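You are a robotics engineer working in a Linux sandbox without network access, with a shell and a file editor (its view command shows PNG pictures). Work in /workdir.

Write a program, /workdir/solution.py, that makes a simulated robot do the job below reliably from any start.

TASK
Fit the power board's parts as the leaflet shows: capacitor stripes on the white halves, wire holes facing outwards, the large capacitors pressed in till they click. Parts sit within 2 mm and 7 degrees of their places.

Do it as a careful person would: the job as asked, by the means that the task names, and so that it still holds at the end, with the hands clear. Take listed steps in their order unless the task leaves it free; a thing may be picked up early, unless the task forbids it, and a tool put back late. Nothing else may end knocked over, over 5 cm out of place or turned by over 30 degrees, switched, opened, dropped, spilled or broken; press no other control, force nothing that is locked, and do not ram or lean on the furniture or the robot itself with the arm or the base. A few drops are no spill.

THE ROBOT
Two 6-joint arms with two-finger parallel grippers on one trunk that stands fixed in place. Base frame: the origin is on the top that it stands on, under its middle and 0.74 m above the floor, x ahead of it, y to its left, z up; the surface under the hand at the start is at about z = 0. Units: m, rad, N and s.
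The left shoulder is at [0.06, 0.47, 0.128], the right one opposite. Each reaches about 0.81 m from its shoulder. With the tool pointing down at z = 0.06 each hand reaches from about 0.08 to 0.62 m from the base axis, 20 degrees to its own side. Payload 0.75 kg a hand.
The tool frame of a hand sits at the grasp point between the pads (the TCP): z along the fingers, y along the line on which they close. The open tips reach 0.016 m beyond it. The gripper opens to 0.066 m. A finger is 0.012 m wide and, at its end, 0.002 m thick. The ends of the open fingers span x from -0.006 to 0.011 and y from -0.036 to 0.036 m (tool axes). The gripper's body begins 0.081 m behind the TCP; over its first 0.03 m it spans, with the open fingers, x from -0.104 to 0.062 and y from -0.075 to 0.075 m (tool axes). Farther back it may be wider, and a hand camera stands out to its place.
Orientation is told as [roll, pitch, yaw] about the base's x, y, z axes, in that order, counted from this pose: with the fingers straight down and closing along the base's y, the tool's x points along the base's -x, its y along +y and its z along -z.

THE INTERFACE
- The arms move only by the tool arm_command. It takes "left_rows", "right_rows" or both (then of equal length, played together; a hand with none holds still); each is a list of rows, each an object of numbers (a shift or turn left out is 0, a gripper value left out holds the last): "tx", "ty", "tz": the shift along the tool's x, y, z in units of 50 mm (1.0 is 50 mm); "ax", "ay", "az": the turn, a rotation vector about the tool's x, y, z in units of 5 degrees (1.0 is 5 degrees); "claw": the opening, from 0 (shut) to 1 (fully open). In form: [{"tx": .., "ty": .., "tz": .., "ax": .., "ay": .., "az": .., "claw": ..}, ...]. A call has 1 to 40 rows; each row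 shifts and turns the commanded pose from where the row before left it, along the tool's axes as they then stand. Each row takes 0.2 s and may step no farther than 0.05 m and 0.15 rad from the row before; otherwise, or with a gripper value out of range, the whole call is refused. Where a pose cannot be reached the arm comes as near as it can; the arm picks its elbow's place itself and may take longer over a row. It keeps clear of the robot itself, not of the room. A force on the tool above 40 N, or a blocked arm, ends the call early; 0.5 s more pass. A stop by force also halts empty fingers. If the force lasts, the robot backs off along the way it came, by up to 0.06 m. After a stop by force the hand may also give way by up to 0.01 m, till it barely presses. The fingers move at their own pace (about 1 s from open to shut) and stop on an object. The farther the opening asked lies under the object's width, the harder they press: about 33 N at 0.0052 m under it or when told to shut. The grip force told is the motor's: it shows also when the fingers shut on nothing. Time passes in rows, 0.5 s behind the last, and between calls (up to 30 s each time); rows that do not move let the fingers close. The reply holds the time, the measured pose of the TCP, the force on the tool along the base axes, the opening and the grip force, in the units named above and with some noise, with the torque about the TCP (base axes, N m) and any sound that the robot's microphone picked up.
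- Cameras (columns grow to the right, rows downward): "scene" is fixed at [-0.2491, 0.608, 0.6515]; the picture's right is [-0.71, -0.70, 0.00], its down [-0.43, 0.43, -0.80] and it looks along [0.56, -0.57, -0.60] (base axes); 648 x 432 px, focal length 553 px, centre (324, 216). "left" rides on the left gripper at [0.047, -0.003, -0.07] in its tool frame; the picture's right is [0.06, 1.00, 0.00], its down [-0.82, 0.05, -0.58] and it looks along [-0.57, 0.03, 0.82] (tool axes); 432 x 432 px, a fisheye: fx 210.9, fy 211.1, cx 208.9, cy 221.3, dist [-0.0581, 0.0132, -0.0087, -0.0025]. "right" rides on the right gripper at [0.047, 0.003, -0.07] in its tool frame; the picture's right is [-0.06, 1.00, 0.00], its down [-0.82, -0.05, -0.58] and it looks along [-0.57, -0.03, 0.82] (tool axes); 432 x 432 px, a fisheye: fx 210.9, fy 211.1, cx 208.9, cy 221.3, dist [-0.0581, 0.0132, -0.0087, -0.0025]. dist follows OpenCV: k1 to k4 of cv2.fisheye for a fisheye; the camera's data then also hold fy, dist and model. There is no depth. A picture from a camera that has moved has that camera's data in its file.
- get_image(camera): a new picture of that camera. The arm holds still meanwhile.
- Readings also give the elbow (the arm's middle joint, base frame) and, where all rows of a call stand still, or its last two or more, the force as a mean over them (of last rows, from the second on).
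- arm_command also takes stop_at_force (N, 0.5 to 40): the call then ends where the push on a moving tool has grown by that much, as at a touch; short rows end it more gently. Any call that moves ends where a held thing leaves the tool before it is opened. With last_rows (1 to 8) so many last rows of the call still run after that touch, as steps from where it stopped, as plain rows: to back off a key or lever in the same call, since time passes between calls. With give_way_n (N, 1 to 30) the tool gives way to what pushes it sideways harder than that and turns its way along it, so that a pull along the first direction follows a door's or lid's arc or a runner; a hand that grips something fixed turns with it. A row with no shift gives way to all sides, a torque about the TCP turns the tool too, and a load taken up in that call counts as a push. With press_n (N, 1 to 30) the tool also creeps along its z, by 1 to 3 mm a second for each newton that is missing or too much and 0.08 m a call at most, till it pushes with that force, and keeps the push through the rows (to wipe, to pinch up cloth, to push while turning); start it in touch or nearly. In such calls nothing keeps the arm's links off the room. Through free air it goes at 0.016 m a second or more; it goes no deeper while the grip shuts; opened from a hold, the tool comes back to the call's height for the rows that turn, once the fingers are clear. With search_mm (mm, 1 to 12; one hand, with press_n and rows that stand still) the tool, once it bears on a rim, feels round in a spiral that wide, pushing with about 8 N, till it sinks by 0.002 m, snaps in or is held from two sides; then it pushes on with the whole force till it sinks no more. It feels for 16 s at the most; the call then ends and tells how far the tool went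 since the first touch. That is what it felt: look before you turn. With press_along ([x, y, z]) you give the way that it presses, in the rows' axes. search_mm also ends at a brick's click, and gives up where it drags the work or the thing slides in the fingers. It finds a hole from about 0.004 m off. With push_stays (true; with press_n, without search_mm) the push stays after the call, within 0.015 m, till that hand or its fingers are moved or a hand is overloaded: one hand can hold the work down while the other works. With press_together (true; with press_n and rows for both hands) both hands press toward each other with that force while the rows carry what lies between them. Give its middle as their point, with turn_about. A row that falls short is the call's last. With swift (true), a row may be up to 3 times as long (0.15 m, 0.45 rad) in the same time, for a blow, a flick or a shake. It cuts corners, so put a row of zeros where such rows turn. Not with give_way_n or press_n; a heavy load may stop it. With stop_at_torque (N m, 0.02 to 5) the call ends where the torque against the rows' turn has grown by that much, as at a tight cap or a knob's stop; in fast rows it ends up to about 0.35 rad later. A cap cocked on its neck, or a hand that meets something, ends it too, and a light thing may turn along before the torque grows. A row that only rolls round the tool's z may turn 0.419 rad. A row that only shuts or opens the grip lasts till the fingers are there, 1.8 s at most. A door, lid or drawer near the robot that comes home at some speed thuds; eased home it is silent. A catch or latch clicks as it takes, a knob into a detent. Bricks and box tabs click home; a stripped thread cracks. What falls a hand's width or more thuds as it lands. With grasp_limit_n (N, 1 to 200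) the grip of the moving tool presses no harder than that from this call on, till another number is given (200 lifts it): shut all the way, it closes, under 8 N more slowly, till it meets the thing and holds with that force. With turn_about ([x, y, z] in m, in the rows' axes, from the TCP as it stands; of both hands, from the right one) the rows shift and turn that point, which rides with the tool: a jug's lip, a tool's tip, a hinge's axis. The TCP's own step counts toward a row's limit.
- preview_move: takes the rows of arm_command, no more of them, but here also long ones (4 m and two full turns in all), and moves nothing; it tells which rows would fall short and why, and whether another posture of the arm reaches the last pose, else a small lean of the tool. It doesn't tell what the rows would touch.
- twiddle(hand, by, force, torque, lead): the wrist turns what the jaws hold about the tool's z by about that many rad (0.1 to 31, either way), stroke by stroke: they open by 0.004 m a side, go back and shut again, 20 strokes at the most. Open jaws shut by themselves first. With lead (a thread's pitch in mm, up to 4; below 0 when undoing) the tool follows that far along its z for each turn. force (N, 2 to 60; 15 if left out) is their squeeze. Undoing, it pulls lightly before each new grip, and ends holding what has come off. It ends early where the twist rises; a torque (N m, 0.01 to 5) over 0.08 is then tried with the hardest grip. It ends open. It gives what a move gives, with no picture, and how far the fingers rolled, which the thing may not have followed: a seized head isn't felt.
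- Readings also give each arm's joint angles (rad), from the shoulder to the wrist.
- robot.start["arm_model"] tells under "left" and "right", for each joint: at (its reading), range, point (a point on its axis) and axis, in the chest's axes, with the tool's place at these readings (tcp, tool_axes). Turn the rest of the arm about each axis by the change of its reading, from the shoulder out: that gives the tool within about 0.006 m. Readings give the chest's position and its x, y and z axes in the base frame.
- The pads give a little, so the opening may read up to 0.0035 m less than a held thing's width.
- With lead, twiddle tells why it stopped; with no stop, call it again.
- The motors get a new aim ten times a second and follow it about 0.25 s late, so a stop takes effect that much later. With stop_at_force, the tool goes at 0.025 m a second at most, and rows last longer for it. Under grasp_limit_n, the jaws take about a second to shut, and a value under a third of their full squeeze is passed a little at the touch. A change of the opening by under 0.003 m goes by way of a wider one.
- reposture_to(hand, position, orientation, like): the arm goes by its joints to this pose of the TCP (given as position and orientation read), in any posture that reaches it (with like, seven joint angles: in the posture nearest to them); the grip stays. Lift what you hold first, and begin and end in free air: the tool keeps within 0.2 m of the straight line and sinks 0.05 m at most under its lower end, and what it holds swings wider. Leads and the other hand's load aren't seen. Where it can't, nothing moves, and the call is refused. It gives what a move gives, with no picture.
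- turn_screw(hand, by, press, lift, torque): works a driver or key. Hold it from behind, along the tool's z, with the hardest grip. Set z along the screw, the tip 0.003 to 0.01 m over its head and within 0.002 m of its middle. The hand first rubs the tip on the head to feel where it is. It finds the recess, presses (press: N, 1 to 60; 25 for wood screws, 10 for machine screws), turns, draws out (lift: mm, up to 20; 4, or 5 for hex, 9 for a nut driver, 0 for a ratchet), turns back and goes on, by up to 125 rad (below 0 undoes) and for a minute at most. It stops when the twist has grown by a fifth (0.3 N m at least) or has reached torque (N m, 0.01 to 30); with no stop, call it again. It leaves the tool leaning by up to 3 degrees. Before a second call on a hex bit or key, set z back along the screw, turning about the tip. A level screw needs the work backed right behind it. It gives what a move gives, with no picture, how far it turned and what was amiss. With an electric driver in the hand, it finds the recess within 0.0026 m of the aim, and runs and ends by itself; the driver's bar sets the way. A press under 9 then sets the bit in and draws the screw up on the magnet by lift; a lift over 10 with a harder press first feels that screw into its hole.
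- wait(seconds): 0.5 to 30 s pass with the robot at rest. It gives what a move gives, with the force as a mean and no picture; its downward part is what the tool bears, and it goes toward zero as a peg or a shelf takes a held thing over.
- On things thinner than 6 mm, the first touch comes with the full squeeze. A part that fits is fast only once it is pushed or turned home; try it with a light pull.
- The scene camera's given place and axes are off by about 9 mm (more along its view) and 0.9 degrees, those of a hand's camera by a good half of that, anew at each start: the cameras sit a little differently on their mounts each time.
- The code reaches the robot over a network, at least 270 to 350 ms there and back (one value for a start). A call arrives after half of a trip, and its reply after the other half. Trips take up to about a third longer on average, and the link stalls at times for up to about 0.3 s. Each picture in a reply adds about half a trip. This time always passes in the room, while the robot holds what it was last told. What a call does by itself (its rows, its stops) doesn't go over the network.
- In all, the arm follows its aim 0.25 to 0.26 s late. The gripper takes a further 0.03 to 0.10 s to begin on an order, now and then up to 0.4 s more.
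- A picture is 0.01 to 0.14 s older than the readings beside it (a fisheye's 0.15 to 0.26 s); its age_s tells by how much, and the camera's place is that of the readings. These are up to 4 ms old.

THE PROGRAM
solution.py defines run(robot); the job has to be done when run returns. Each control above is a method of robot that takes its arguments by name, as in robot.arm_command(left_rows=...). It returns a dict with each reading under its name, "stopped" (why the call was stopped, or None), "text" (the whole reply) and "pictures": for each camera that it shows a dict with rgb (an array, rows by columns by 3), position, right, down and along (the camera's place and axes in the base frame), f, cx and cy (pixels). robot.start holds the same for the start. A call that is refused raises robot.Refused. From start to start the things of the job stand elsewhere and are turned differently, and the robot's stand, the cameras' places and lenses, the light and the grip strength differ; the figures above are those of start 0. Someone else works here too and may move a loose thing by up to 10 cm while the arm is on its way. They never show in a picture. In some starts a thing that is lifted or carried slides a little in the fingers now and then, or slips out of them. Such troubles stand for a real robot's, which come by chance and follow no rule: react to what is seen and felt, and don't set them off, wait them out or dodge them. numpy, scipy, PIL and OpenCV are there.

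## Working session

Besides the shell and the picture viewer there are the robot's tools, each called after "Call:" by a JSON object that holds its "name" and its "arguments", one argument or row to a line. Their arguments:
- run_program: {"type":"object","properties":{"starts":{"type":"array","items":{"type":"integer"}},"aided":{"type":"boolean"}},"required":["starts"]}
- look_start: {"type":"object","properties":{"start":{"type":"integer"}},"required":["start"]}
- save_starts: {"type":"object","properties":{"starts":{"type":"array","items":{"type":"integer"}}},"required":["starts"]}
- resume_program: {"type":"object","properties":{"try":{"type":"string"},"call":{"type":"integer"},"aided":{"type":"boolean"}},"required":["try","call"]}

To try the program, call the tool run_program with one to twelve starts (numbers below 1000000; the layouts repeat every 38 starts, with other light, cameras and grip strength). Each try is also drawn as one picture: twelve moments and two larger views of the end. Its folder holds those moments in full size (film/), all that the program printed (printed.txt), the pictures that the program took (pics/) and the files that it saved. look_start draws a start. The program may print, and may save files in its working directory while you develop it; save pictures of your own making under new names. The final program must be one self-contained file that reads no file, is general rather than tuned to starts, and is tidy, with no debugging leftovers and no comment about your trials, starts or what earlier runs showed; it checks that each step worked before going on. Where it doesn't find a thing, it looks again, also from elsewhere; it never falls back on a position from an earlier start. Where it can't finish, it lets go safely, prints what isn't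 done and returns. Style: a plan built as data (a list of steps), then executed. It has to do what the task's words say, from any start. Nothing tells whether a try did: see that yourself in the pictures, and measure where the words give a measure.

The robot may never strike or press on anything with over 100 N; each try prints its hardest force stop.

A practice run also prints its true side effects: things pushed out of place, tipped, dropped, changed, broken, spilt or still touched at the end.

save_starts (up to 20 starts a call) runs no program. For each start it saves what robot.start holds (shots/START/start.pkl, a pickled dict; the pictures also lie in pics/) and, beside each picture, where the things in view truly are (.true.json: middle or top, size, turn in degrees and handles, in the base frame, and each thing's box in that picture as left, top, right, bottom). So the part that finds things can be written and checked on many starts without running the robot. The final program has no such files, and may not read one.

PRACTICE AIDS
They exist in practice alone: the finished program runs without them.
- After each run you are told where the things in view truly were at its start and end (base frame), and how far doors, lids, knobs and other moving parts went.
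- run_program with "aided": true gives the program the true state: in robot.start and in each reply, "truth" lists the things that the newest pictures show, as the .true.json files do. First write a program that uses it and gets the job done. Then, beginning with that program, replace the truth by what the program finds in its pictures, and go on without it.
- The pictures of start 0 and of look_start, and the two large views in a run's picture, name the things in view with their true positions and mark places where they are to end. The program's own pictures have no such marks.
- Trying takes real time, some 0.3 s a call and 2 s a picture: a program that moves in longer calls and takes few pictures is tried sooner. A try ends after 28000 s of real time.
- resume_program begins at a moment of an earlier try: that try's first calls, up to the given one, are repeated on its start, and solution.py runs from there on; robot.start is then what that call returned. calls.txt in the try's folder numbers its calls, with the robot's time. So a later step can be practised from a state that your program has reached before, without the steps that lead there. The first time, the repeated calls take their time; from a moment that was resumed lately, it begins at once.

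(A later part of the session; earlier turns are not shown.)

```bash
cd /workdir; grep -n "heat sink" -A25 runs/024_start35/trace.txt runs/024_start4/trace.txt 2>/dev/null | cut -d/ -f3- | cut -c1-200 | head -90
```

```text
trace.txt:5: 173  wedged film capacitor [246. 323.  21.] t1 foot 5.6 heat sink [ 276. -237.   30.] t0 foot 5.7 large capacitor [376. 329.  32.] t1 foot 6.2
trace.txt-6- 173  == fit the film capacitor at (-72, -14) mm of the board cpu 77
trace.txt-7- 210  examined film capacitor 0.65 -> film capacitor [245. 323.  21.] t3 foot 5.0 0.63 true [240. 324.  19.] t3
trace.txt-8- 210  rocking l(15,90,h12) way -12 [46, -46] cpu 0.1
trace.txt-9- 218  spot 0.92 [-0. -0.  0.] [ 0.4 -0.4 -0.2]
trace.txt-10- 224  closed l(15,90,h12) width 9.9/10.6
trace.txt-11- 231  tip 46 True at 45 z3.9 w 0.0 0.0 0.0 -0.3 0.0 -0.3 F 20 20 23 24 29 31 M0.32
trace.txt-12- 236  free True 0.97 block [(6, 0), (6, 0)] opening 9.6 9.9
trace.txt-13- 262  held 0.79 1559 rival 1559 [-0.  0.  0.] [ 0.5 -0.2 -0.8] sway [-0.1 -0.9  1.3]
trace.txt-14- 262  route l(15,90,h9) 0.0 cpu 0.1
trace.txt-15- 262  insert tilt 15
trace.txt-16- 268   board q 0.87 [0.01 0.15 0.  ]
trace.txt-17- 268   slide 0.2 share 0.92
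trace.txt-18- 275   peck aim [0. 0.] hover [ 0.1 -0.4  0. ] [0.5 0.2 2.3] end [-0.1  0.3 -0. ] [-0.5  0.5 -5.4] F0
trace.txt-19- 276   bear 7 [-0.1  0.3 -0.1] [-0.7  0.5  0.3] F11
trace.txt-20- 286  seat film capacitor 2 0.91 [ 1.1 -0.7 -0.5] [-0.3  0.   0. ] true [ 2.1 -0.3] z+0.6 yaw 0 tilt 0
trace.txt:21: 286  == fit the heat sink at (72, 42) mm of the board cpu 81
trace.txt:22: 296  examined heat sink 0.43 -> heat sink [ 276. -236.   31.] t0 foot 6.2 0.48 true [ 274. -236.   28.] t0
trace.txt-23- 296  rocking r(0,90,h18) way 96 [46, -38] cpu 0.1
trace.txt-24- 305  spot 0.59 [-0. -0. -0.] [-0.1 -0.1 -0.3]
trace.txt-25- 311  closed r(0,90,h18) width 12.7/12.6
trace.txt-26- 318  tip 46 True at 42 z15.8 w 0.6 0.6 0.8 0.6 0.6 0.3 F 7 14 21 19 32 35 M0.96
trace.txt-27- 325  free False 0.14 block [(29, 42), (36, 42)] opening 13.0 12.7
trace.txt-28- 338  tip -38 True at -36 z2.6 w 0.0 0.0 0.3 0.0 0.0 -0.2 0.0 0.0 0.3 0.3 0.0 F 20 5 10 3 -2 -5 3 -2 11 26 31 M0.81
trace.txt-29- 344  free False 0.34 block [(26, 35), (32, 34)] opening 12.7 11.7
trace.txt-30- 352  STOPPED right stopped in row 2 (right hand): the held thing left the tool; the commanded pose is now the measured one
trace.txt-31- 353  tip 46 None at 12 z-8.1 w -0.5 -0.5 -0.5 -0.5 -1.3 -2.0 -12.7 -12.7 F 16 16 10 -0 1 13 1 6 M0.61
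trace.txt-32- 358  TROUBLE the right arm was stopped: stopped in row 2 (right hand): the held thing left the tool; the commanded pose is now the measured one ['tip', 'move', 'follow', 'send']
trace.txt:33: 370  examined heat sink 0.48 -> heat sink [ 256. -241.   31.] t1 foot 5.9 0.50 true [ 253. -241.   28.] t0
trace.txt-34- 370  rocking r(0,0,h18) way 180 [-46, 46] cpu 0.1
trace.txt-35- 381  spot 0.61 [ 0. -1.  0.] [ 0.2 -0.3 -0.3]
trace.txt-36- 389  closed r(0,0,h18) width 34.6/34.8
trace.txt-37- 391  tip -46 False at -15 z-0.3 w 1.3 4.9 F 2 7 M1.66
trace.txt-38- 399  STOPPED right stopped in row 2 (right hand): the force on the tool passed its limit at 54 N (the readings are from after the stop); the commanded pose is now the measured one
trace.txt-39- 400  tip 46 None at 26 z9.2 w 1.0 0.2 0.2 1.0 1.3 1.3 1.0 F -0 5 5 8 21 6 9 M1.36
trace.txt-40- 404  STOPPED right stopped in row 4 (right hand): the held thing left the tool; the commanded pose is now the measured one
trace.txt-41- 406  TROUBLE the right arm was stopped: stopped in row 4 (right hand): the held thing left the tool; the commanded pose is now the measured one ['let_go', 'move', 'follow', 'send']
trace.txt:42: 419  examined heat sink 0.50 -> heat sink [ 238. -253.   31.] t0 foot 6.5 0.43 true [ 236. -253.   28.] t0
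trace.txt-43- 419  rocking r(0,90,h18) way 88 [46, -30] cpu 0.1
trace.txt-44- 428  spot 0.59 [-0.  0. -0.] [ 0.6 -0.3 -0.1]
trace.txt-45- 433  closed r(0,90,h18) width 12.7/12.6
trace.txt-46- 441  tip 46 True at 43 z16.1 w 0.6 0.3 0.3 0.3 0.0 0.3 F 11 9 19 20 32 35 M1.10
trace.txt-47- 447  free False -0.25 block [(28, 41), (36, 43)] opening 13.0 12.7
trace.txt-48- 459  tip -30 True at -28 z-0.3 w 0.0 0.0 0.0 0.0 -0.2 -0.2 -0.2 0.0 0.3 0.6 F 19 2 -1 3 5 -3 -5 2 6 27 M0.78
trace.txt-49- 466  free False 0.32 block [(23, 27), (29, 27)] opening 13.3 12.5
trace.txt-50- 478  tip 46 True at 43 z15.6 w 0.0 -0.2 -0.5 -0.5 -0.2 -0.2 0.3 -0.2 0.0 -0.2 F 6 -2 -3 -1 -1 16 20 26 31 35 M1.03
trace.txt-51- 484  free False 0.04 block [(28, 42), (36, 43)] opening 12.5 12.0
trace.txt-52- 486  STOPPED right stopped in row 2 (right hand): the held thing left the tool; the commanded pose is now the measured one
trace.txt-53- 487  tip -30 None at 33 z4.5 w -12.7 -12.7 F -0 1 M0.18
trace.txt-54- 492  TROUBLE the right arm was stopped: stopped in row 2 (right hand): the held thing left the tool; the commanded pose is now the measured one ['tip', 'move', 'follow', 'send']
trace.txt-55- 494  == fit the large capacitor at (-16, 40) mm of the board cpu 95
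trace.txt-56- 500  examined large capacitor 0.32 -> large capacitor [377. 329.  33.] t1 foot 6.9 0.51 true [370. 330.  30.] t0
trace.txt-57- 500  rocking l(15,60,h20) way -6 [-46, 46] cpu 0.3
trace.txt-58- 510  spot 0.72 [-0.  0.  0.] [-0.4 -0.3  0.5]
trace.txt-59- 517  closed l(15,60,h20) width 23.4/24.8
trace.txt-60- 522  tip -46 False at -28 z0.1 w 0.0 1.0 2.6 4.7 F 6 4 5 4 M1.21
trace.txt-61- 534  tip 46 True at 45 z0.9 w 0.5 0.0 0.3 0.5 0.3 0.3 1.0 1.3 0.8 0.0 F 11 11 10 14 10 2 2 4 8 12 M1.10
trace.txt-62- 539  free True 0.69 block [(6, 0), (6, 0)] opening 23.4 23.4
trace.txt-63- 566  held 0.73 2656  [ 0. -1. -2.] [ 2.5 -0.2 -6.9] sway [-0.5  1.5  0.6]
trace.txt-64- 566  route l(14,180,h12) 0.0 cpu 0.3
trace.txt-65- 566  insert tilt 14
trace.txt-66- 582   board q 0.79 [-0.1   0.18 -0.29]
trace.txt-67- 582   slide 0.0 share 0.80
```

```bash
cd /workdir; cat src/15_solids.py; sed -n 1,20p src/10_geometry.py; sed -n 80,210p src/50_survey.py; sed -n 1,45p src/40_board.py
```

```text
# ---------------------------------------------------------------- solids

class Solids:
    """Convex bodies, each given by its corners and its faces' outward normals."""

    FAR = 0.06

    def __init__(self, corners=np.zeros((0, 16, 3)), normals=np.zeros((0, 10, 3))):
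        self.corners, self.normals = corners, normals

    def __add__(self, other):
        return Solids(np.concatenate([self.corners, other.corners]), np.concatenate([self.normals, other.normals]))

    def __getitem__(self, index):
        return Solids(self.corners[index], self.normals[index])

    def at(self, M):
        return Solids(moved(M, self.corners), self.normals @ M[:3, :3].T)

    @cached_property
    def bounds(self):
        return self.corners.min(1), self.corners.max(1)

    @cached_property
    def offsets(self):
        return (self.normals @ self.corners.transpose(0, 2, 1)).max(2)

    def gap(self, other):
        """The least room between these bodies and those, never overrated; below 0 they overlap."""
        (low, high), (other_low, other_high) = self.bounds, other.bounds
        room = np.maximum(low[:, None] - other_high, other_low - high[:, None]).max(2)
        i, j = np.nonzero(room < self.FAR)
        if not len(i):
            return self.FAR
        room = room[i, j]
        for a, m, b, n in ((self, i, other, j), (other, j, self, i)):
            beyond = (a.normals[m] @ b.corners[n].transpose(0, 2, 1)).min(2) - a.offsets[m]
            room = np.maximum(room, beyond.max(1))
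        return min(room.min(), self.FAR)

    def in_cone(self, eye, along, slope):
        """Those of the bodies that may show in a cone of sight."""
        low, high = self.bounds
        way, radius = (low + high) / 2 - eye, np.linalg.norm(high - low, axis=1) / 2
        ahead = way @ along
        return self[np.linalg.norm(way - ahead[:, None] * along, axis=1) < ahead * slope + radius * np.hypot(1, slope)]

    def first_hit(self, eye, directions):
        """How far rays from the eye go till they meet a body."""
        first = np.full(len(directions), np.inf)
        for normals, offsets in zip(self.normals, self.offsets):
            slope = normals @ directions.T
            ahead = (offsets - normals @ eye)[:, None] / np.where(abs(slope) < 1e-9, 1e-9, slope)
            enter, leave = np.where(slope <= -1e-9, ahead, 0).max(0), np.where(slope > -1e-9, ahead, np.inf).min(0)
            first = np.where(enter < leave, np.minimum(enter, first), first)
        return first


def prism(bottom, top):
    """The body between two polygons of four or eight corners (mm)."""
    bottom, top = np.array(bottom) * MM, np.array(top) * MM
    corners = np.vstack([bottom, top])
    sides = np.cross(np.roll(top, 1, 0) - bottom, np.roll(bottom, 1, 0) - top)
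    ends = [np.cross(p[len(p) // 2] - p[0], p[-1] - p[1]) for p in (bottom, top)]
    normals = unit(np.vstack([sides, *ends]))
    on_faces = np.vstack([(bottom + top) / 2, bottom.mean(0), top.mean(0)])
    normals *= np.sign(((on_faces - corners.mean(0)) * normals).sum(1))[:, None]
    return Solids(np.resize(corners, (1, 16, 3)), np.resize(normals, (1, 10, 3)))


def rectangle(x, y, z):
    return [(x[0], y[0], z), (x[1], y[0], z), (x[1], y[1], z), (x[0], y[1], z)]


def box(x, y, z):
    """A box from its spans in mm."""
    return prism(rectangle(x, y, z[0]), rectangle(x, y, z[1]))


def column(radius, z):
    """An eight-sided body round a cylinder on the z axis (mm)."""
    angles = (np.arange(8) + 0.5) * np.pi / 4
    ring = np.c_[np.cos(angles), np.sin(angles), 0 * angles] * radius * 1.05
    return prism(ring + UP * z[0], ring + UP * z[1])


def together(solids):
    return sum(solids, Solids())

import itertools
from collections import Counter
from collections.abc import Callable
from contextlib import suppress
from dataclasses import dataclass
from functools import cached_property, lru_cache

import cv2
import numpy as np
from scipy.optimize import least_squares
from scipy.sparse import csr_array
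from scipy.spatial import cKDTree

MM = 1e-3
DEG = np.pi / 180
UP = np.array([0.0, 0.0, 1.0])


# ---------------------------------------------------------------- geometry

    STEP = 0.0025
    XS, YS = np.arange(-0.08, 0.7, STEP), np.arange(-0.68, 0.58, STEP)

    def __init__(self, views, height):
        self.points = np.stack(np.broadcast_arrays(self.XS[:, None], self.YS, height), -1)
        self.views = views
        colours, weights = np.zeros(self.points.shape), np.zeros(self.points.shape[:2])
        for view in views:
            near = np.linalg.norm(self.points - view.pose[:3, 3], axis=-1) < 0.42
            points = self.points[near]
            weight = view.worth(points)
            colours[near] += weight[:, None] * sample(view.rgb.astype(np.float32), view.pixels(points)) / view.grey
            weights[near] += weight
        self.seen = weights > 0.1
        colours = np.where(self.seen[..., None], colours / np.maximum(weights, 0.1)[..., None], 1)
        self.tint = tints(140 * colours, np.full(3, 140.0)).astype(np.float32)

    def blocks(self, colour):
        """The pose and half sizes (mm) of each big rectangle of a colour."""
        mask = cv2.morphologyEx((likeness(self.tint, colour) > 0.5).astype(np.uint8), cv2.MORPH_OPEN, np.ones((5, 5)))
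        mask = cv2.morphologyEx(mask, cv2.MORPH_CLOSE, np.ones((3, 3)))
        for outline in cv2.findContours(mask, cv2.RETR_EXTERNAL, cv2.CHAIN_APPROX_SIMPLE)[0]:
            if cv2.contourArea(outline) * self.STEP ** 2 > 0.006:
                (x, y), sizes, angle = cv2.minAreaRect(np.ascontiguousarray(outline[..., ::-1]))
                middle = (self.XS[0] + x * self.STEP, self.YS[0] + y * self.STEP, 0)
                yield pose(rz(angle * DEG), middle), np.array(sizes) * self.STEP / MM / 2 + 1

    def stands(self):
        """The poses of the leaflets' stands, found by the edges of their pale feet."""
        light = cv2.GaussianBlur(self.tint[..., 0], (0, 0), 1)
        pale = cv2.dilate(light * (abs(self.tint[..., 1]) < 0.12), np.ones((7, 7))) > 0.12
        dy, dx = (np.clip(g, -0.05, 0.05) * cv2.erode(self.seen.astype(np.float32), np.ones((5, 5))) * pale for g in slopes(light))
        yaws, scores = np.arange(-6, 6.1, 0.5) * DEG, []
        for yaw in yaws:
            front, sides = np.zeros((2, 181, 181), np.float32)
            corners = np.array([(0.12, -0.21, 0), (0, -0.21, 0), (0, 0.21, 0), (0.12, 0.21, 0)]) @ rz(yaw).T
            ends = np.rint(corners[:, 1::-1] / self.STEP + 90).astype(int).tolist()
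            for kernel, i, value in ((sides, 0, 1), (front, 1, 1), (sides, 2, -1)):
                cv2.line(kernel, ends[i], ends[i + 1], value)
            scores.append(sum(cv2.filter2D(g, -1, k, borderType=cv2.BORDER_CONSTANT) for g, k in ((dx, front), (dy, sides))))
        scores = np.array(scores) * ((self.XS > 0.42) & (self.XS < 0.62))[:, None]
        while scores.max() > 2:
            k, i, j = np.unravel_index(scores.argmax(), scores.shape)
            yield pose(rz(yaws[k]), (self.XS[i], self.YS[j], 0))
            scores[..., abs(self.YS - self.YS[j]) < 0.48] = 0

    def sign(self, colours):
        """How much each place looks like one of these colours. All that isn't pink amid pink counts as black."""
        signs = [likeness(self.tint, colour) for colour in colours]
        if "black" in colours:
            pink = cv2.GaussianBlur(likeness(self.tint, "pink"), (0, 0), 0.7)
            signs.append(cv2.morphologyEx(pink, cv2.MORPH_BLACKHAT, np.ones((15, 15))))
        return cv2.morphologyEx(np.max(signs, 0), cv2.MORPH_TOPHAT, np.ones((27, 27)))

    def oddness(self):
        """How much each place differs from its surroundings, whatever its colour."""
        total, weights, small = 0, 0.1, np.ones((3, 3))
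        for view in self.views:
            rgb, weight = sample(view.rgb, view.pixels(self.points)), np.sqrt(view.worth(self.points))
            tint = tints(rgb, view.grey)
            unlike = np.linalg.norm((tint - tints(cv2.medianBlur(rgb, 25), view.grey)) / (0.35, 0.15, 0.15), axis=-1)
            odd = cv2.morphologyEx(np.minimum(unlike, 1) * (1 - likeness(tint, "pink")), cv2.MORPH_OPEN, small)
            total, weights = total + weight * odd, weights + weight
        return cv2.morphologyEx(total / weights, cv2.MORPH_OPEN, small)

    def peaks(self, sign):
        """The points at which a sign is strong, and stronger than round about."""
        sign = cv2.GaussianBlur(sign, (0, 0), 2)
        return self.points[(sign == cv2.dilate(sign, np.ones((11, 11)))) & (sign > 0.4)]


def find_fixtures(views):
    """The parts' blocks, and the solid things on which no part of this job lies."""
    mosaic = Mosaic(views, BLOCK_TOP)
    blocks = together(box((-a, a), (-b, b), (0, 12)).at(M) for M, (a, b) in mosaic.blocks("pink"))
    foreign = together(STAND.at(M) for M in Mosaic(views, 0.003).stands())
    for M, (a, b) in mosaic.blocks("steel blue"):
        foreign += (box((-a, a), (-b, b), (0, 12)) + box((12 - a, a - 12), (12 - b, b - 12), (0, 42))).at(M)
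    return blocks, foreign


def best_views(views, point, count):
    """Good pictures of a point that look from different sides."""
    worth = np.array([view.worth(point[None])[0] for view in views])
    sights = unit(np.array([point - view.pose[:3, 3] for view in views]))
    chosen = []
    while len(chosen) < count and worth.max() > 0.5:
        chosen.append(views[worth.argmax()])
        worth = worth * np.minimum(np.arccos(np.minimum(sights @ sights[worth.argmax()], 1)) / 0.5, 1) ** 2
    return chosen


def identify(views, point, names, floors, blockers=Solids()):
    """The part near a point: the likeliest of these kinds, with the odds of each."""
    glimpses = [Glimpse(view, point, 0.046, MM, blockers=blockers, lenience=1 + (floors == [BOARD_TOP])) for view in views]
    options = [fit_resting(KINDS[name], glimpses, point, floors) for name in names]
    best = max(options, key=lambda fits: fits.score[0] * abs(fits.share[0]))
    part = Part(best.kind, best.pose())
    part.odds = {fits.kind.name: fits.share[0] * (1 if fits is best else 0.7) for fits in options}
    return part


def find_parts(views, wanted, floors_at, solid):
    """All that may be one of the wanted parts (a count for each kind). If too few show by their colours, all odd spots are tried.

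    floors_at tells the heights on which a part may lie at a point. No part reaches into what is solid.
    """
    def options_at(points, names):
        sights = ((best_views(views, point, 3), point) for point in points if names and floors_at(point))
        parts = (identify(chosen, point, names, floors_at(point)) for chosen, point in sights if chosen)
        return [part for part in parts if part.certainty > FAINT and floors_at(part.centre)
                and column(4, (-1, 1)).at(shift(*part.centre)).gap(solid) > 0]

    def distinct(options):
        kept = []
        for part in sorted(options, key=lambda part: -part.certainty * np.sqrt(part.kind.radius)):
            if part.solids().gap(together(other.solids() for other in kept)) > -0.004:
                kept.append(part)
        return kept

    low, high = Mosaic(views, 0.014), Mosaic(views, 0.027)
    found = distinct(part for colours, names in SIGNS.items() for part in options_at(
        low.peaks(np.maximum(low.sign(colours), high.sign(colours))), [name for name in names if name in wanted]))
    clear = [part for part in found if part.certainty > SURE]
    missing = [name for name, count in wanted.items() if sum(part.kind.name == name for part in clear) < count]
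    taken = together(part.solids() for part in clear)
    odd = [point for point in low.peaks(low.oddness()) if taken.gap(speck(point)) > 0.008] if missing else []
    found = distinct(found + options_at(odd, missing))
    least = {name: 0.55 * sorted([0.0] * 9 + [part.odds.get(name, 0) for part in found])[-max(count, 1)]
             for name, count in wanted.items()}
    return [part for part in found if any(odds > least[name] for name, odds in part.odds.items())]

# ---------------------------------------------------------------- the board

BOARD_TOP = 0.022

# Each part's pins, in mm from its middle, in its own axes.
PINS = {
    "film capacitor": [(-11.1, 0), (11.1, 0)],
    "buzzer": [(-3.8, 0), (3.8, 0)],
    "screw terminal": [(-7.62, 0), (0, 0), (7.62, 0)],
    "choke": [(-5, 0), (5, 0)],
    "small capacitor": [(-3.75, 0), (3.75, 0)],
    "power relay": [(-3.78, 11), (3.78, 11), (0, -11)],
    "transformer": [(-12.5, -10), (-12.5, 10), (12.5, -5), (12.5, 5)],
    "heat sink": [(-13.4, 0), (-5.45, -4), (0, -4), (5.45, -4), (13.4, 0)],
    "large capacitor": [(-5, 0), (5, 0)],
}

# The leaflet, in its order: part, place on the board (mm) and turn (degrees). A capacitor's
# stripe is on its +x, a terminal's wire holes on its -y, a relay's bar on its +y.
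LEAFLET = [
    ("film capacitor", -72, -14, 0),
    ("buzzer", 82, 0, 0),
    ("screw terminal", -80, -52, 0),
    ("screw terminal", -38, -52, 0),
    ("choke", -26, -4, 0),
    ("small capacitor", 12, 0, 90),
    ("small capacitor", 48, 0, -90),
    ("power relay", 2, -42, 0),
    ("power relay", 38, -42, 0),
    ("power relay", 74, -42, 0),
    ("transformer", -70, 32, 0),
    ("heat sink", 72, 42, 0),
    ("large capacitor", -16, 40, 0),
    ("large capacitor", 26, 40, 0),
]


def pin_points(name):
    return np.array([(x, y, 0) for x, y in PINS[name]]) * MM


def place_pose(x, y, degrees):
    return pose(rz(degrees * DEG), (x * MM, y * MM, 0))
```

```bash
cd /workdir; cat src/30_kinematics.py; cat dev/dry.py dev/dry5.py dev/ed.py
```

```text
# ---------------------------------------------------------------- kinematics

SIDE = {"left": 1.0, "right": -1.0}
ELBOW_OFFSET, UPPER_ARM, FOREARM, HAND = 0.05955, 0.3, 0.3, 0.19974
STRETCHED = 0.3
JOINT_LOW = np.array([-3.054, -1.815, 0.035, -3.054, -1.833, -3.054])
JOINT_HIGH = np.array([3.054, 1.222, 3.107, 3.054, 2.199, 3.054])
EASY_LOW = np.array([-1.5, -1.2, 0.42, -2.6, 0.25, -2.96])
EASY_HIGH = np.array([2.2, 1.17, 3.0, 2.6, 2.13, 2.96])

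# A finger's cross sections from its tip back: z, span in x and span in y from its pad (mm).
FINGER = [(16, (0, 10), (0, 2)), (0, (-6, 12), (0.5, 7.5)), (-35, (-22, 17), (2, 20)),
          (-52, (-30, 30), (3, 25)), (-80, (-27, 27), (3, 25))]
PALM = (box((-34, 34), (-75, 75), (-112, -77)) + box((30, 62), (-15, 15), (-118, -64))
        + box((-112, -30), (-24, 24), (-142, -86)) + column(42, (-225, -110)))
FOREARM_BODY = column(36, (-35, 310))
UPPER_ARM_BODY = box((-30, 30), (-35, 35), (0, 270)) + box((-30, 100), (-48, 48), (255, 335))
BASE_BODY = column(100, (-128, -112)) + column(68, (-112, 30)) + box((-200, -60), (-50, 50), (-128, -80))
FINGER_BODY = together(prism(rectangle(x0, y0, z0), rectangle(x1, y1, z1))
                       for (z0, x0, y0), (z1, x1, y1) in zip(FINGER, FINGER[1:]))
PAD = np.array([0.004, 0.0, 0.009])

# The robot holds the balls of its hand off those of the arm's foot: x, y, z and radius. Each has a twin at -y.
FINGER_BALLS = np.array([(2, 1, 2, 17), (-16, 12, -40, 19), (22, 18, -49, 13), (19, 17, -25, 7)]) * MM
PALM_BALLS = np.array([(6, 58, -91, 26), (57, 0, -88, 12), (-90, 22, -112, 21)]) * MM
FOOT_BALLS = np.array([(84, 50, 73, 18), (68, 17, 58, 39), (-21, 58, 59, 51), (48, 56, 55, 38), (3, 0, 143, 36)]) * MM


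def fingers(opening):
    one = FINGER_BODY.at(shift(y=opening / 2))
    return one + one.at(np.diag([1.0, -1, 1, 1]))


def hand(opening):
    return fingers(opening) + PALM


class Kinematics:
    """One arm's joints and tool, as its motors tell them and as they truly lie."""

    SPREAD = np.repeat([0.02, 0.003, 0.04, 0.04, 0.012, 0.005, 0.004], 3)

    def __init__(self, side, start):
        self.side, self.sign = side, -SIDE[side]
        model = start["arm_model"][side]
        chest = np.array(start["chest position"])
        self.shoulder = chest + model["point"][1]
        self.base, self.barred = BASE_BODY.at(shift(*self.shoulder)), []
        tool = self.nominal(np.array(model["at"])[[0, 1, 3, 4, 5, 6]])
        view = View(start["pictures"][side])
        self.told_mount, self.grey = inverse(tool) @ view.told, view.grey
        self.set_errors(np.zeros(len(self.SPREAD)))

    def set_errors(self, x):
        """Takes the errors of the stand (6), the joints (6), the camera's mount (6) and sag (3)."""
        self.errors = x
        self.stand = shift(*self.shoulder) @ from_twist(x[:6]) @ shift(*-self.shoulder)
        self.mount = self.told_mount @ from_twist(x[12:18])

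    def chain(self, q):
        """The nominal poses of the tool, the forearm and the upper arm."""
        upper = rz(self.sign * q[0]) @ ry(q[1])
        elbow = self.shoulder + upper @ [ELBOW_OFFSET, 0, UPPER_ARM]
        fore = upper @ ry(q[2])
        wrist = elbow + fore[:, 2] * FOREARM
        R = fore @ rz(self.sign * q[3]) @ ry(q[4]) @ rz(self.sign * q[5])
        return pose(R, wrist + R[:, 2] * HAND), pose(fore, elbow), pose(upper, self.shoulder)

    def nominal(self, q):
        return self.chain(q)[0]

    def nominal_joints(self, tool):
        """The joints for a nominal tool pose. Beyond the arm's length they stretch it towards that pose."""
        w = tool[:3, 3] - tool[:3, 2] * HAND - self.shoulder
        upper, bend = np.hypot(ELBOW_OFFSET, UPPER_ARM), np.arctan2(ELBOW_OFFSET, UPPER_ARM)
        c = np.clip((w @ w - upper ** 2 - FOREARM ** 2) / (2 * upper * FOREARM), -1, 1)
        waist, elbow = np.arctan2(w[1], w[0]), np.arccos(c)
        lift = np.arctan2(np.hypot(w[0], w[1]), w[2])
        lift -= np.arctan2(FOREARM * np.sin(elbow), upper + FOREARM * c)
        X = (rz(waist) @ ry(lift + elbow)).T @ tool[:3, :3]
        return np.array([self.sign * waist, lift - bend, elbow + bend,
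                         self.sign * np.arctan2(X[1, 2], X[0, 2]),
                         np.arccos(np.clip(X[2, 2], -1, 1)),
                         self.sign * np.arctan2(X[2, 1], -X[2, 0])])

    @staticmethod
    def load(q):
        """The moments of the arm's weight on its joints, roughly."""
        fore = q[1] + q[2]
        wrist = np.sin(fore) * np.cos(q[4]) + np.cos(fore) * np.sin(q[4]) * np.cos(q[3])
        return np.array([0, np.sin(q[1] + 0.2) + 0.6 * np.sin(fore), np.sin(fore), 0, wrist, 0])

    def joint_errors(self, q):
        """How far the links lie from the motors' angles."""
        return self.errors[6:12] + np.repeat(self.errors[18:21], 2) * self.load(q)

    def tool(self, q):
        return self.stand @ self.nominal(q + self.joint_errors(q))

    def camera(self, q):
        return self.tool(q) @ self.mount

    def joints(self, tool):
        """The motors' angles that bring the tool truly to this pose, or None."""
        q = self.nominal_joints(inverse(self.stand) @ tool)
        if q[2] < STRETCHED:
            return None
        q = q - self.joint_errors(q - self.errors[6:12])
        q[5] = (q[5] + np.pi) % (2 * np.pi) - np.pi
        return q

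    def leeway(self, q, opening):
        """How far the hand is from where the robot holds it off the arm's foot."""
        balls = np.vstack([FINGER_BALLS + (0, opening / 2, 0, 0), PALM_BALLS])
        balls = np.vstack([balls, balls * (1, -1, 1, 1)])
        centres = moved(self.nominal(q), balls[:, :3]) - self.shoulder * (1, 1, 0)
        centres[:, 1] = abs(centres[:, 1])
        return (np.linalg.norm(centres[:, None] - FOOT_BALLS[:, :3], axis=-1) - balls[:, 3:] - FOOT_BALLS[:, 3]).min()

    def reach(self, tool, opening=0.0):
        """Like joints, but only well within the joints' ranges, and clear of straight postures and of the arm's foot."""
        q = self.joints(tool)
        if q is None or np.any(q < EASY_LOW) or np.any(q > EASY_HIGH):
            return None
        near = np.linalg.norm(tool[:3, 3] - self.shoulder) < 0.3
        if near and (self.leeway(q, opening) < 0.002 or any(abs(q - other).max() < 0.08 for other in self.barred)):
            return None
        return q

    def bodies(self, q, carried):
        """What the tool carries, with the forearm, and apart from them the upper arm."""
        tool, fore, upper = (self.stand @ M for M in self.chain(q + self.joint_errors(q)))
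        return carried.at(tool) + FOREARM_BODY.at(fore), UPPER_ARM_BODY.at(upper)

from lib import *
import time
class Fake:
    class Refused(Exception): pass
    def __init__(s,start): s.start=start
    def reposture_to(s,**k): raise s.Refused()
def world(s):
    start=pickle.load(open(f'/workdir/shots/{s}/start.pkl','rb')); job=Job(Fake(start)); T=truth(s)
    for a in job.arms: a.at=a.aim=job.parking(a)
    b=[t for t in T if 'holder' in t['name']]
    b=b[0] if b else dict(centre=[0.28,0,0],yaw=-90)
    yaw=(b['yaw']+180)%180-180
    job.calibration=Calibration(job.arms,pose(rz(yaw*DEG),(*b['centre'][:2],BOARD_TOP)))
    job.blocks=together(box(*[(-x*500,x*500) for x in t['size'][:2]],(0,12)).at(pose(rz(t['yaw']*DEG),(*t['centre'][:2],0))) for t in T if 'parts block' in t['name'])
    job.move_board(job.board); rng=np.random.default_rng(s)
    for t in T:
        if t['name'] in KINDS and t['centre'][1]>-0.44:
            k=KINDS[t['name']]; R=rz(t['yaw']*DEG)
            if t['tilt']>45:
                h=t['foot_top_z'][1]-t['foot_top_z'][0]
                R=R@(rx(rng.choice([-1,1])*np.pi/2) if k.round or abs(h-k.size[1])<abs(h-k.size[0]) else ry(np.pi/2))
            floor=0.006 if t['tilt']<20 and t['foot_top_z'][0]>0.003 else 0.012 if t['foot_top_z'][0]>0.009 else 0
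            c=np.array([*t['centre'][:2],floor+k.lowest(R[None])[0]])
            job.parts.append(Part(k,pose(R,c-R@k.middle)))
    return job
if __name__=='__main__':
  for s in map(int,sys.argv[1:]):
    job=world(s); out=[]; t0=time.process_time()
    for place in job.places:
        ps=[p for p in job.parts if p.loose and p.kind.name==place.name]
        if not ps: out.append('-'); continue
        p=max(ps,key=lambda p:p.centre[1]); arm=job.nearest_arm(p.centre)
        vp=[next(job.viewpoints(arm,p.centre,d),None) is not None for d in (0.14,0.182)]
        route=Route(job,p,place.poses(job.board)); tag=''
        if (b:=job.block_under(p)):
            try: h,an=job.rocking_hold(Route(job,p),b); tag='W%s'%[round(a/DEG) for a in an]
            except Trouble as e: tag='W!!'
        ch=route.find()
        if not ch: tag+='NONE(%d) %s %s'%(len(route.starts()),p.kind.name,(p.centre/MM).round())
        else:
            h=ch[0]; q=h.arm.reach(route.rest@h.grasp.pose@STAND_OFF); w=find_way(h.arm,q,h.opening,hand(h.opening),job.scenery()+job.body(job.other(h.arm)))
            tag+='%d:%.0f'%(len(ch),ch[-1].cost)+('' if w else 'NOWAY')
        if not any(vp): tag+='NOVIEW'
        out.append(tag); p.fitted=True; p.pose=place.poses(job.board)[0]
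    print(s,*out,'cpu %.0f'%(time.process_time()-t0),flush=True)
from dry import *
def replay(run):
    L=pickle.load(open(f'/workdir/runs/{run}/log.pkl','rb')); job=Job(Fake(L['start']))
    for a in job.arms: a.set_errors(L['extra']['errors'][a.side]); a.at=a.aim=job.parking(a)
    sc=[p for w,c,p in L['extra']['kept'] if w=='scene'][0]
    job.calibration=Calibration(job.arms,L['extra']['board'])
    C=sc['fixtures']; job.corners=C
    job.blocks=together(prism(c[:4]/MM,c[4:8]/MM) for c in C[3:-3] if abs(c[:,2].max()-0.012)<1e-4); job.foreign=together(prism(c[:4]/MM,c[4:8]/MM) for c in C[3:-3] if abs(c[:,2].max()-0.012)>1e-4)
    job.move_board(job.board)
    for n,P,odds in sc['parts']: p=Part(KINDS[n],P); p.odds=odds; job.parts.append(p)
    return job
if __name__=='__main__':
    job=replay('025_start2')
    for c in job.corners: print((c[:4,:2]/MM).round().tolist(),c[:,2].max())
    for p in job.parts: print(p.kind.name,(p.centre/MM).round(),round(p.certainty,2))
    print([t for t in truth(2) if 'block' in t['name'] or 'holder' in t['name']])
def edit(p, *pairs):
    p='/workdir/'+p; s=open(p).read()
    for a,b in pairs:
        assert s.count(a)==1,(p,a[:80],s.count(a)); s=s.replace(a,b)
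    open(p,'w').write(s)
def between(p, a, b, new):
    p='/workdir/'+p; s=open(p).read(); assert s.count(a)==1,(a,s.count(a)); i=s.index(a); j=s.index(b,i) if b else len(s)
    open(p,'w').write(s[:i]+new+s[j:])
```

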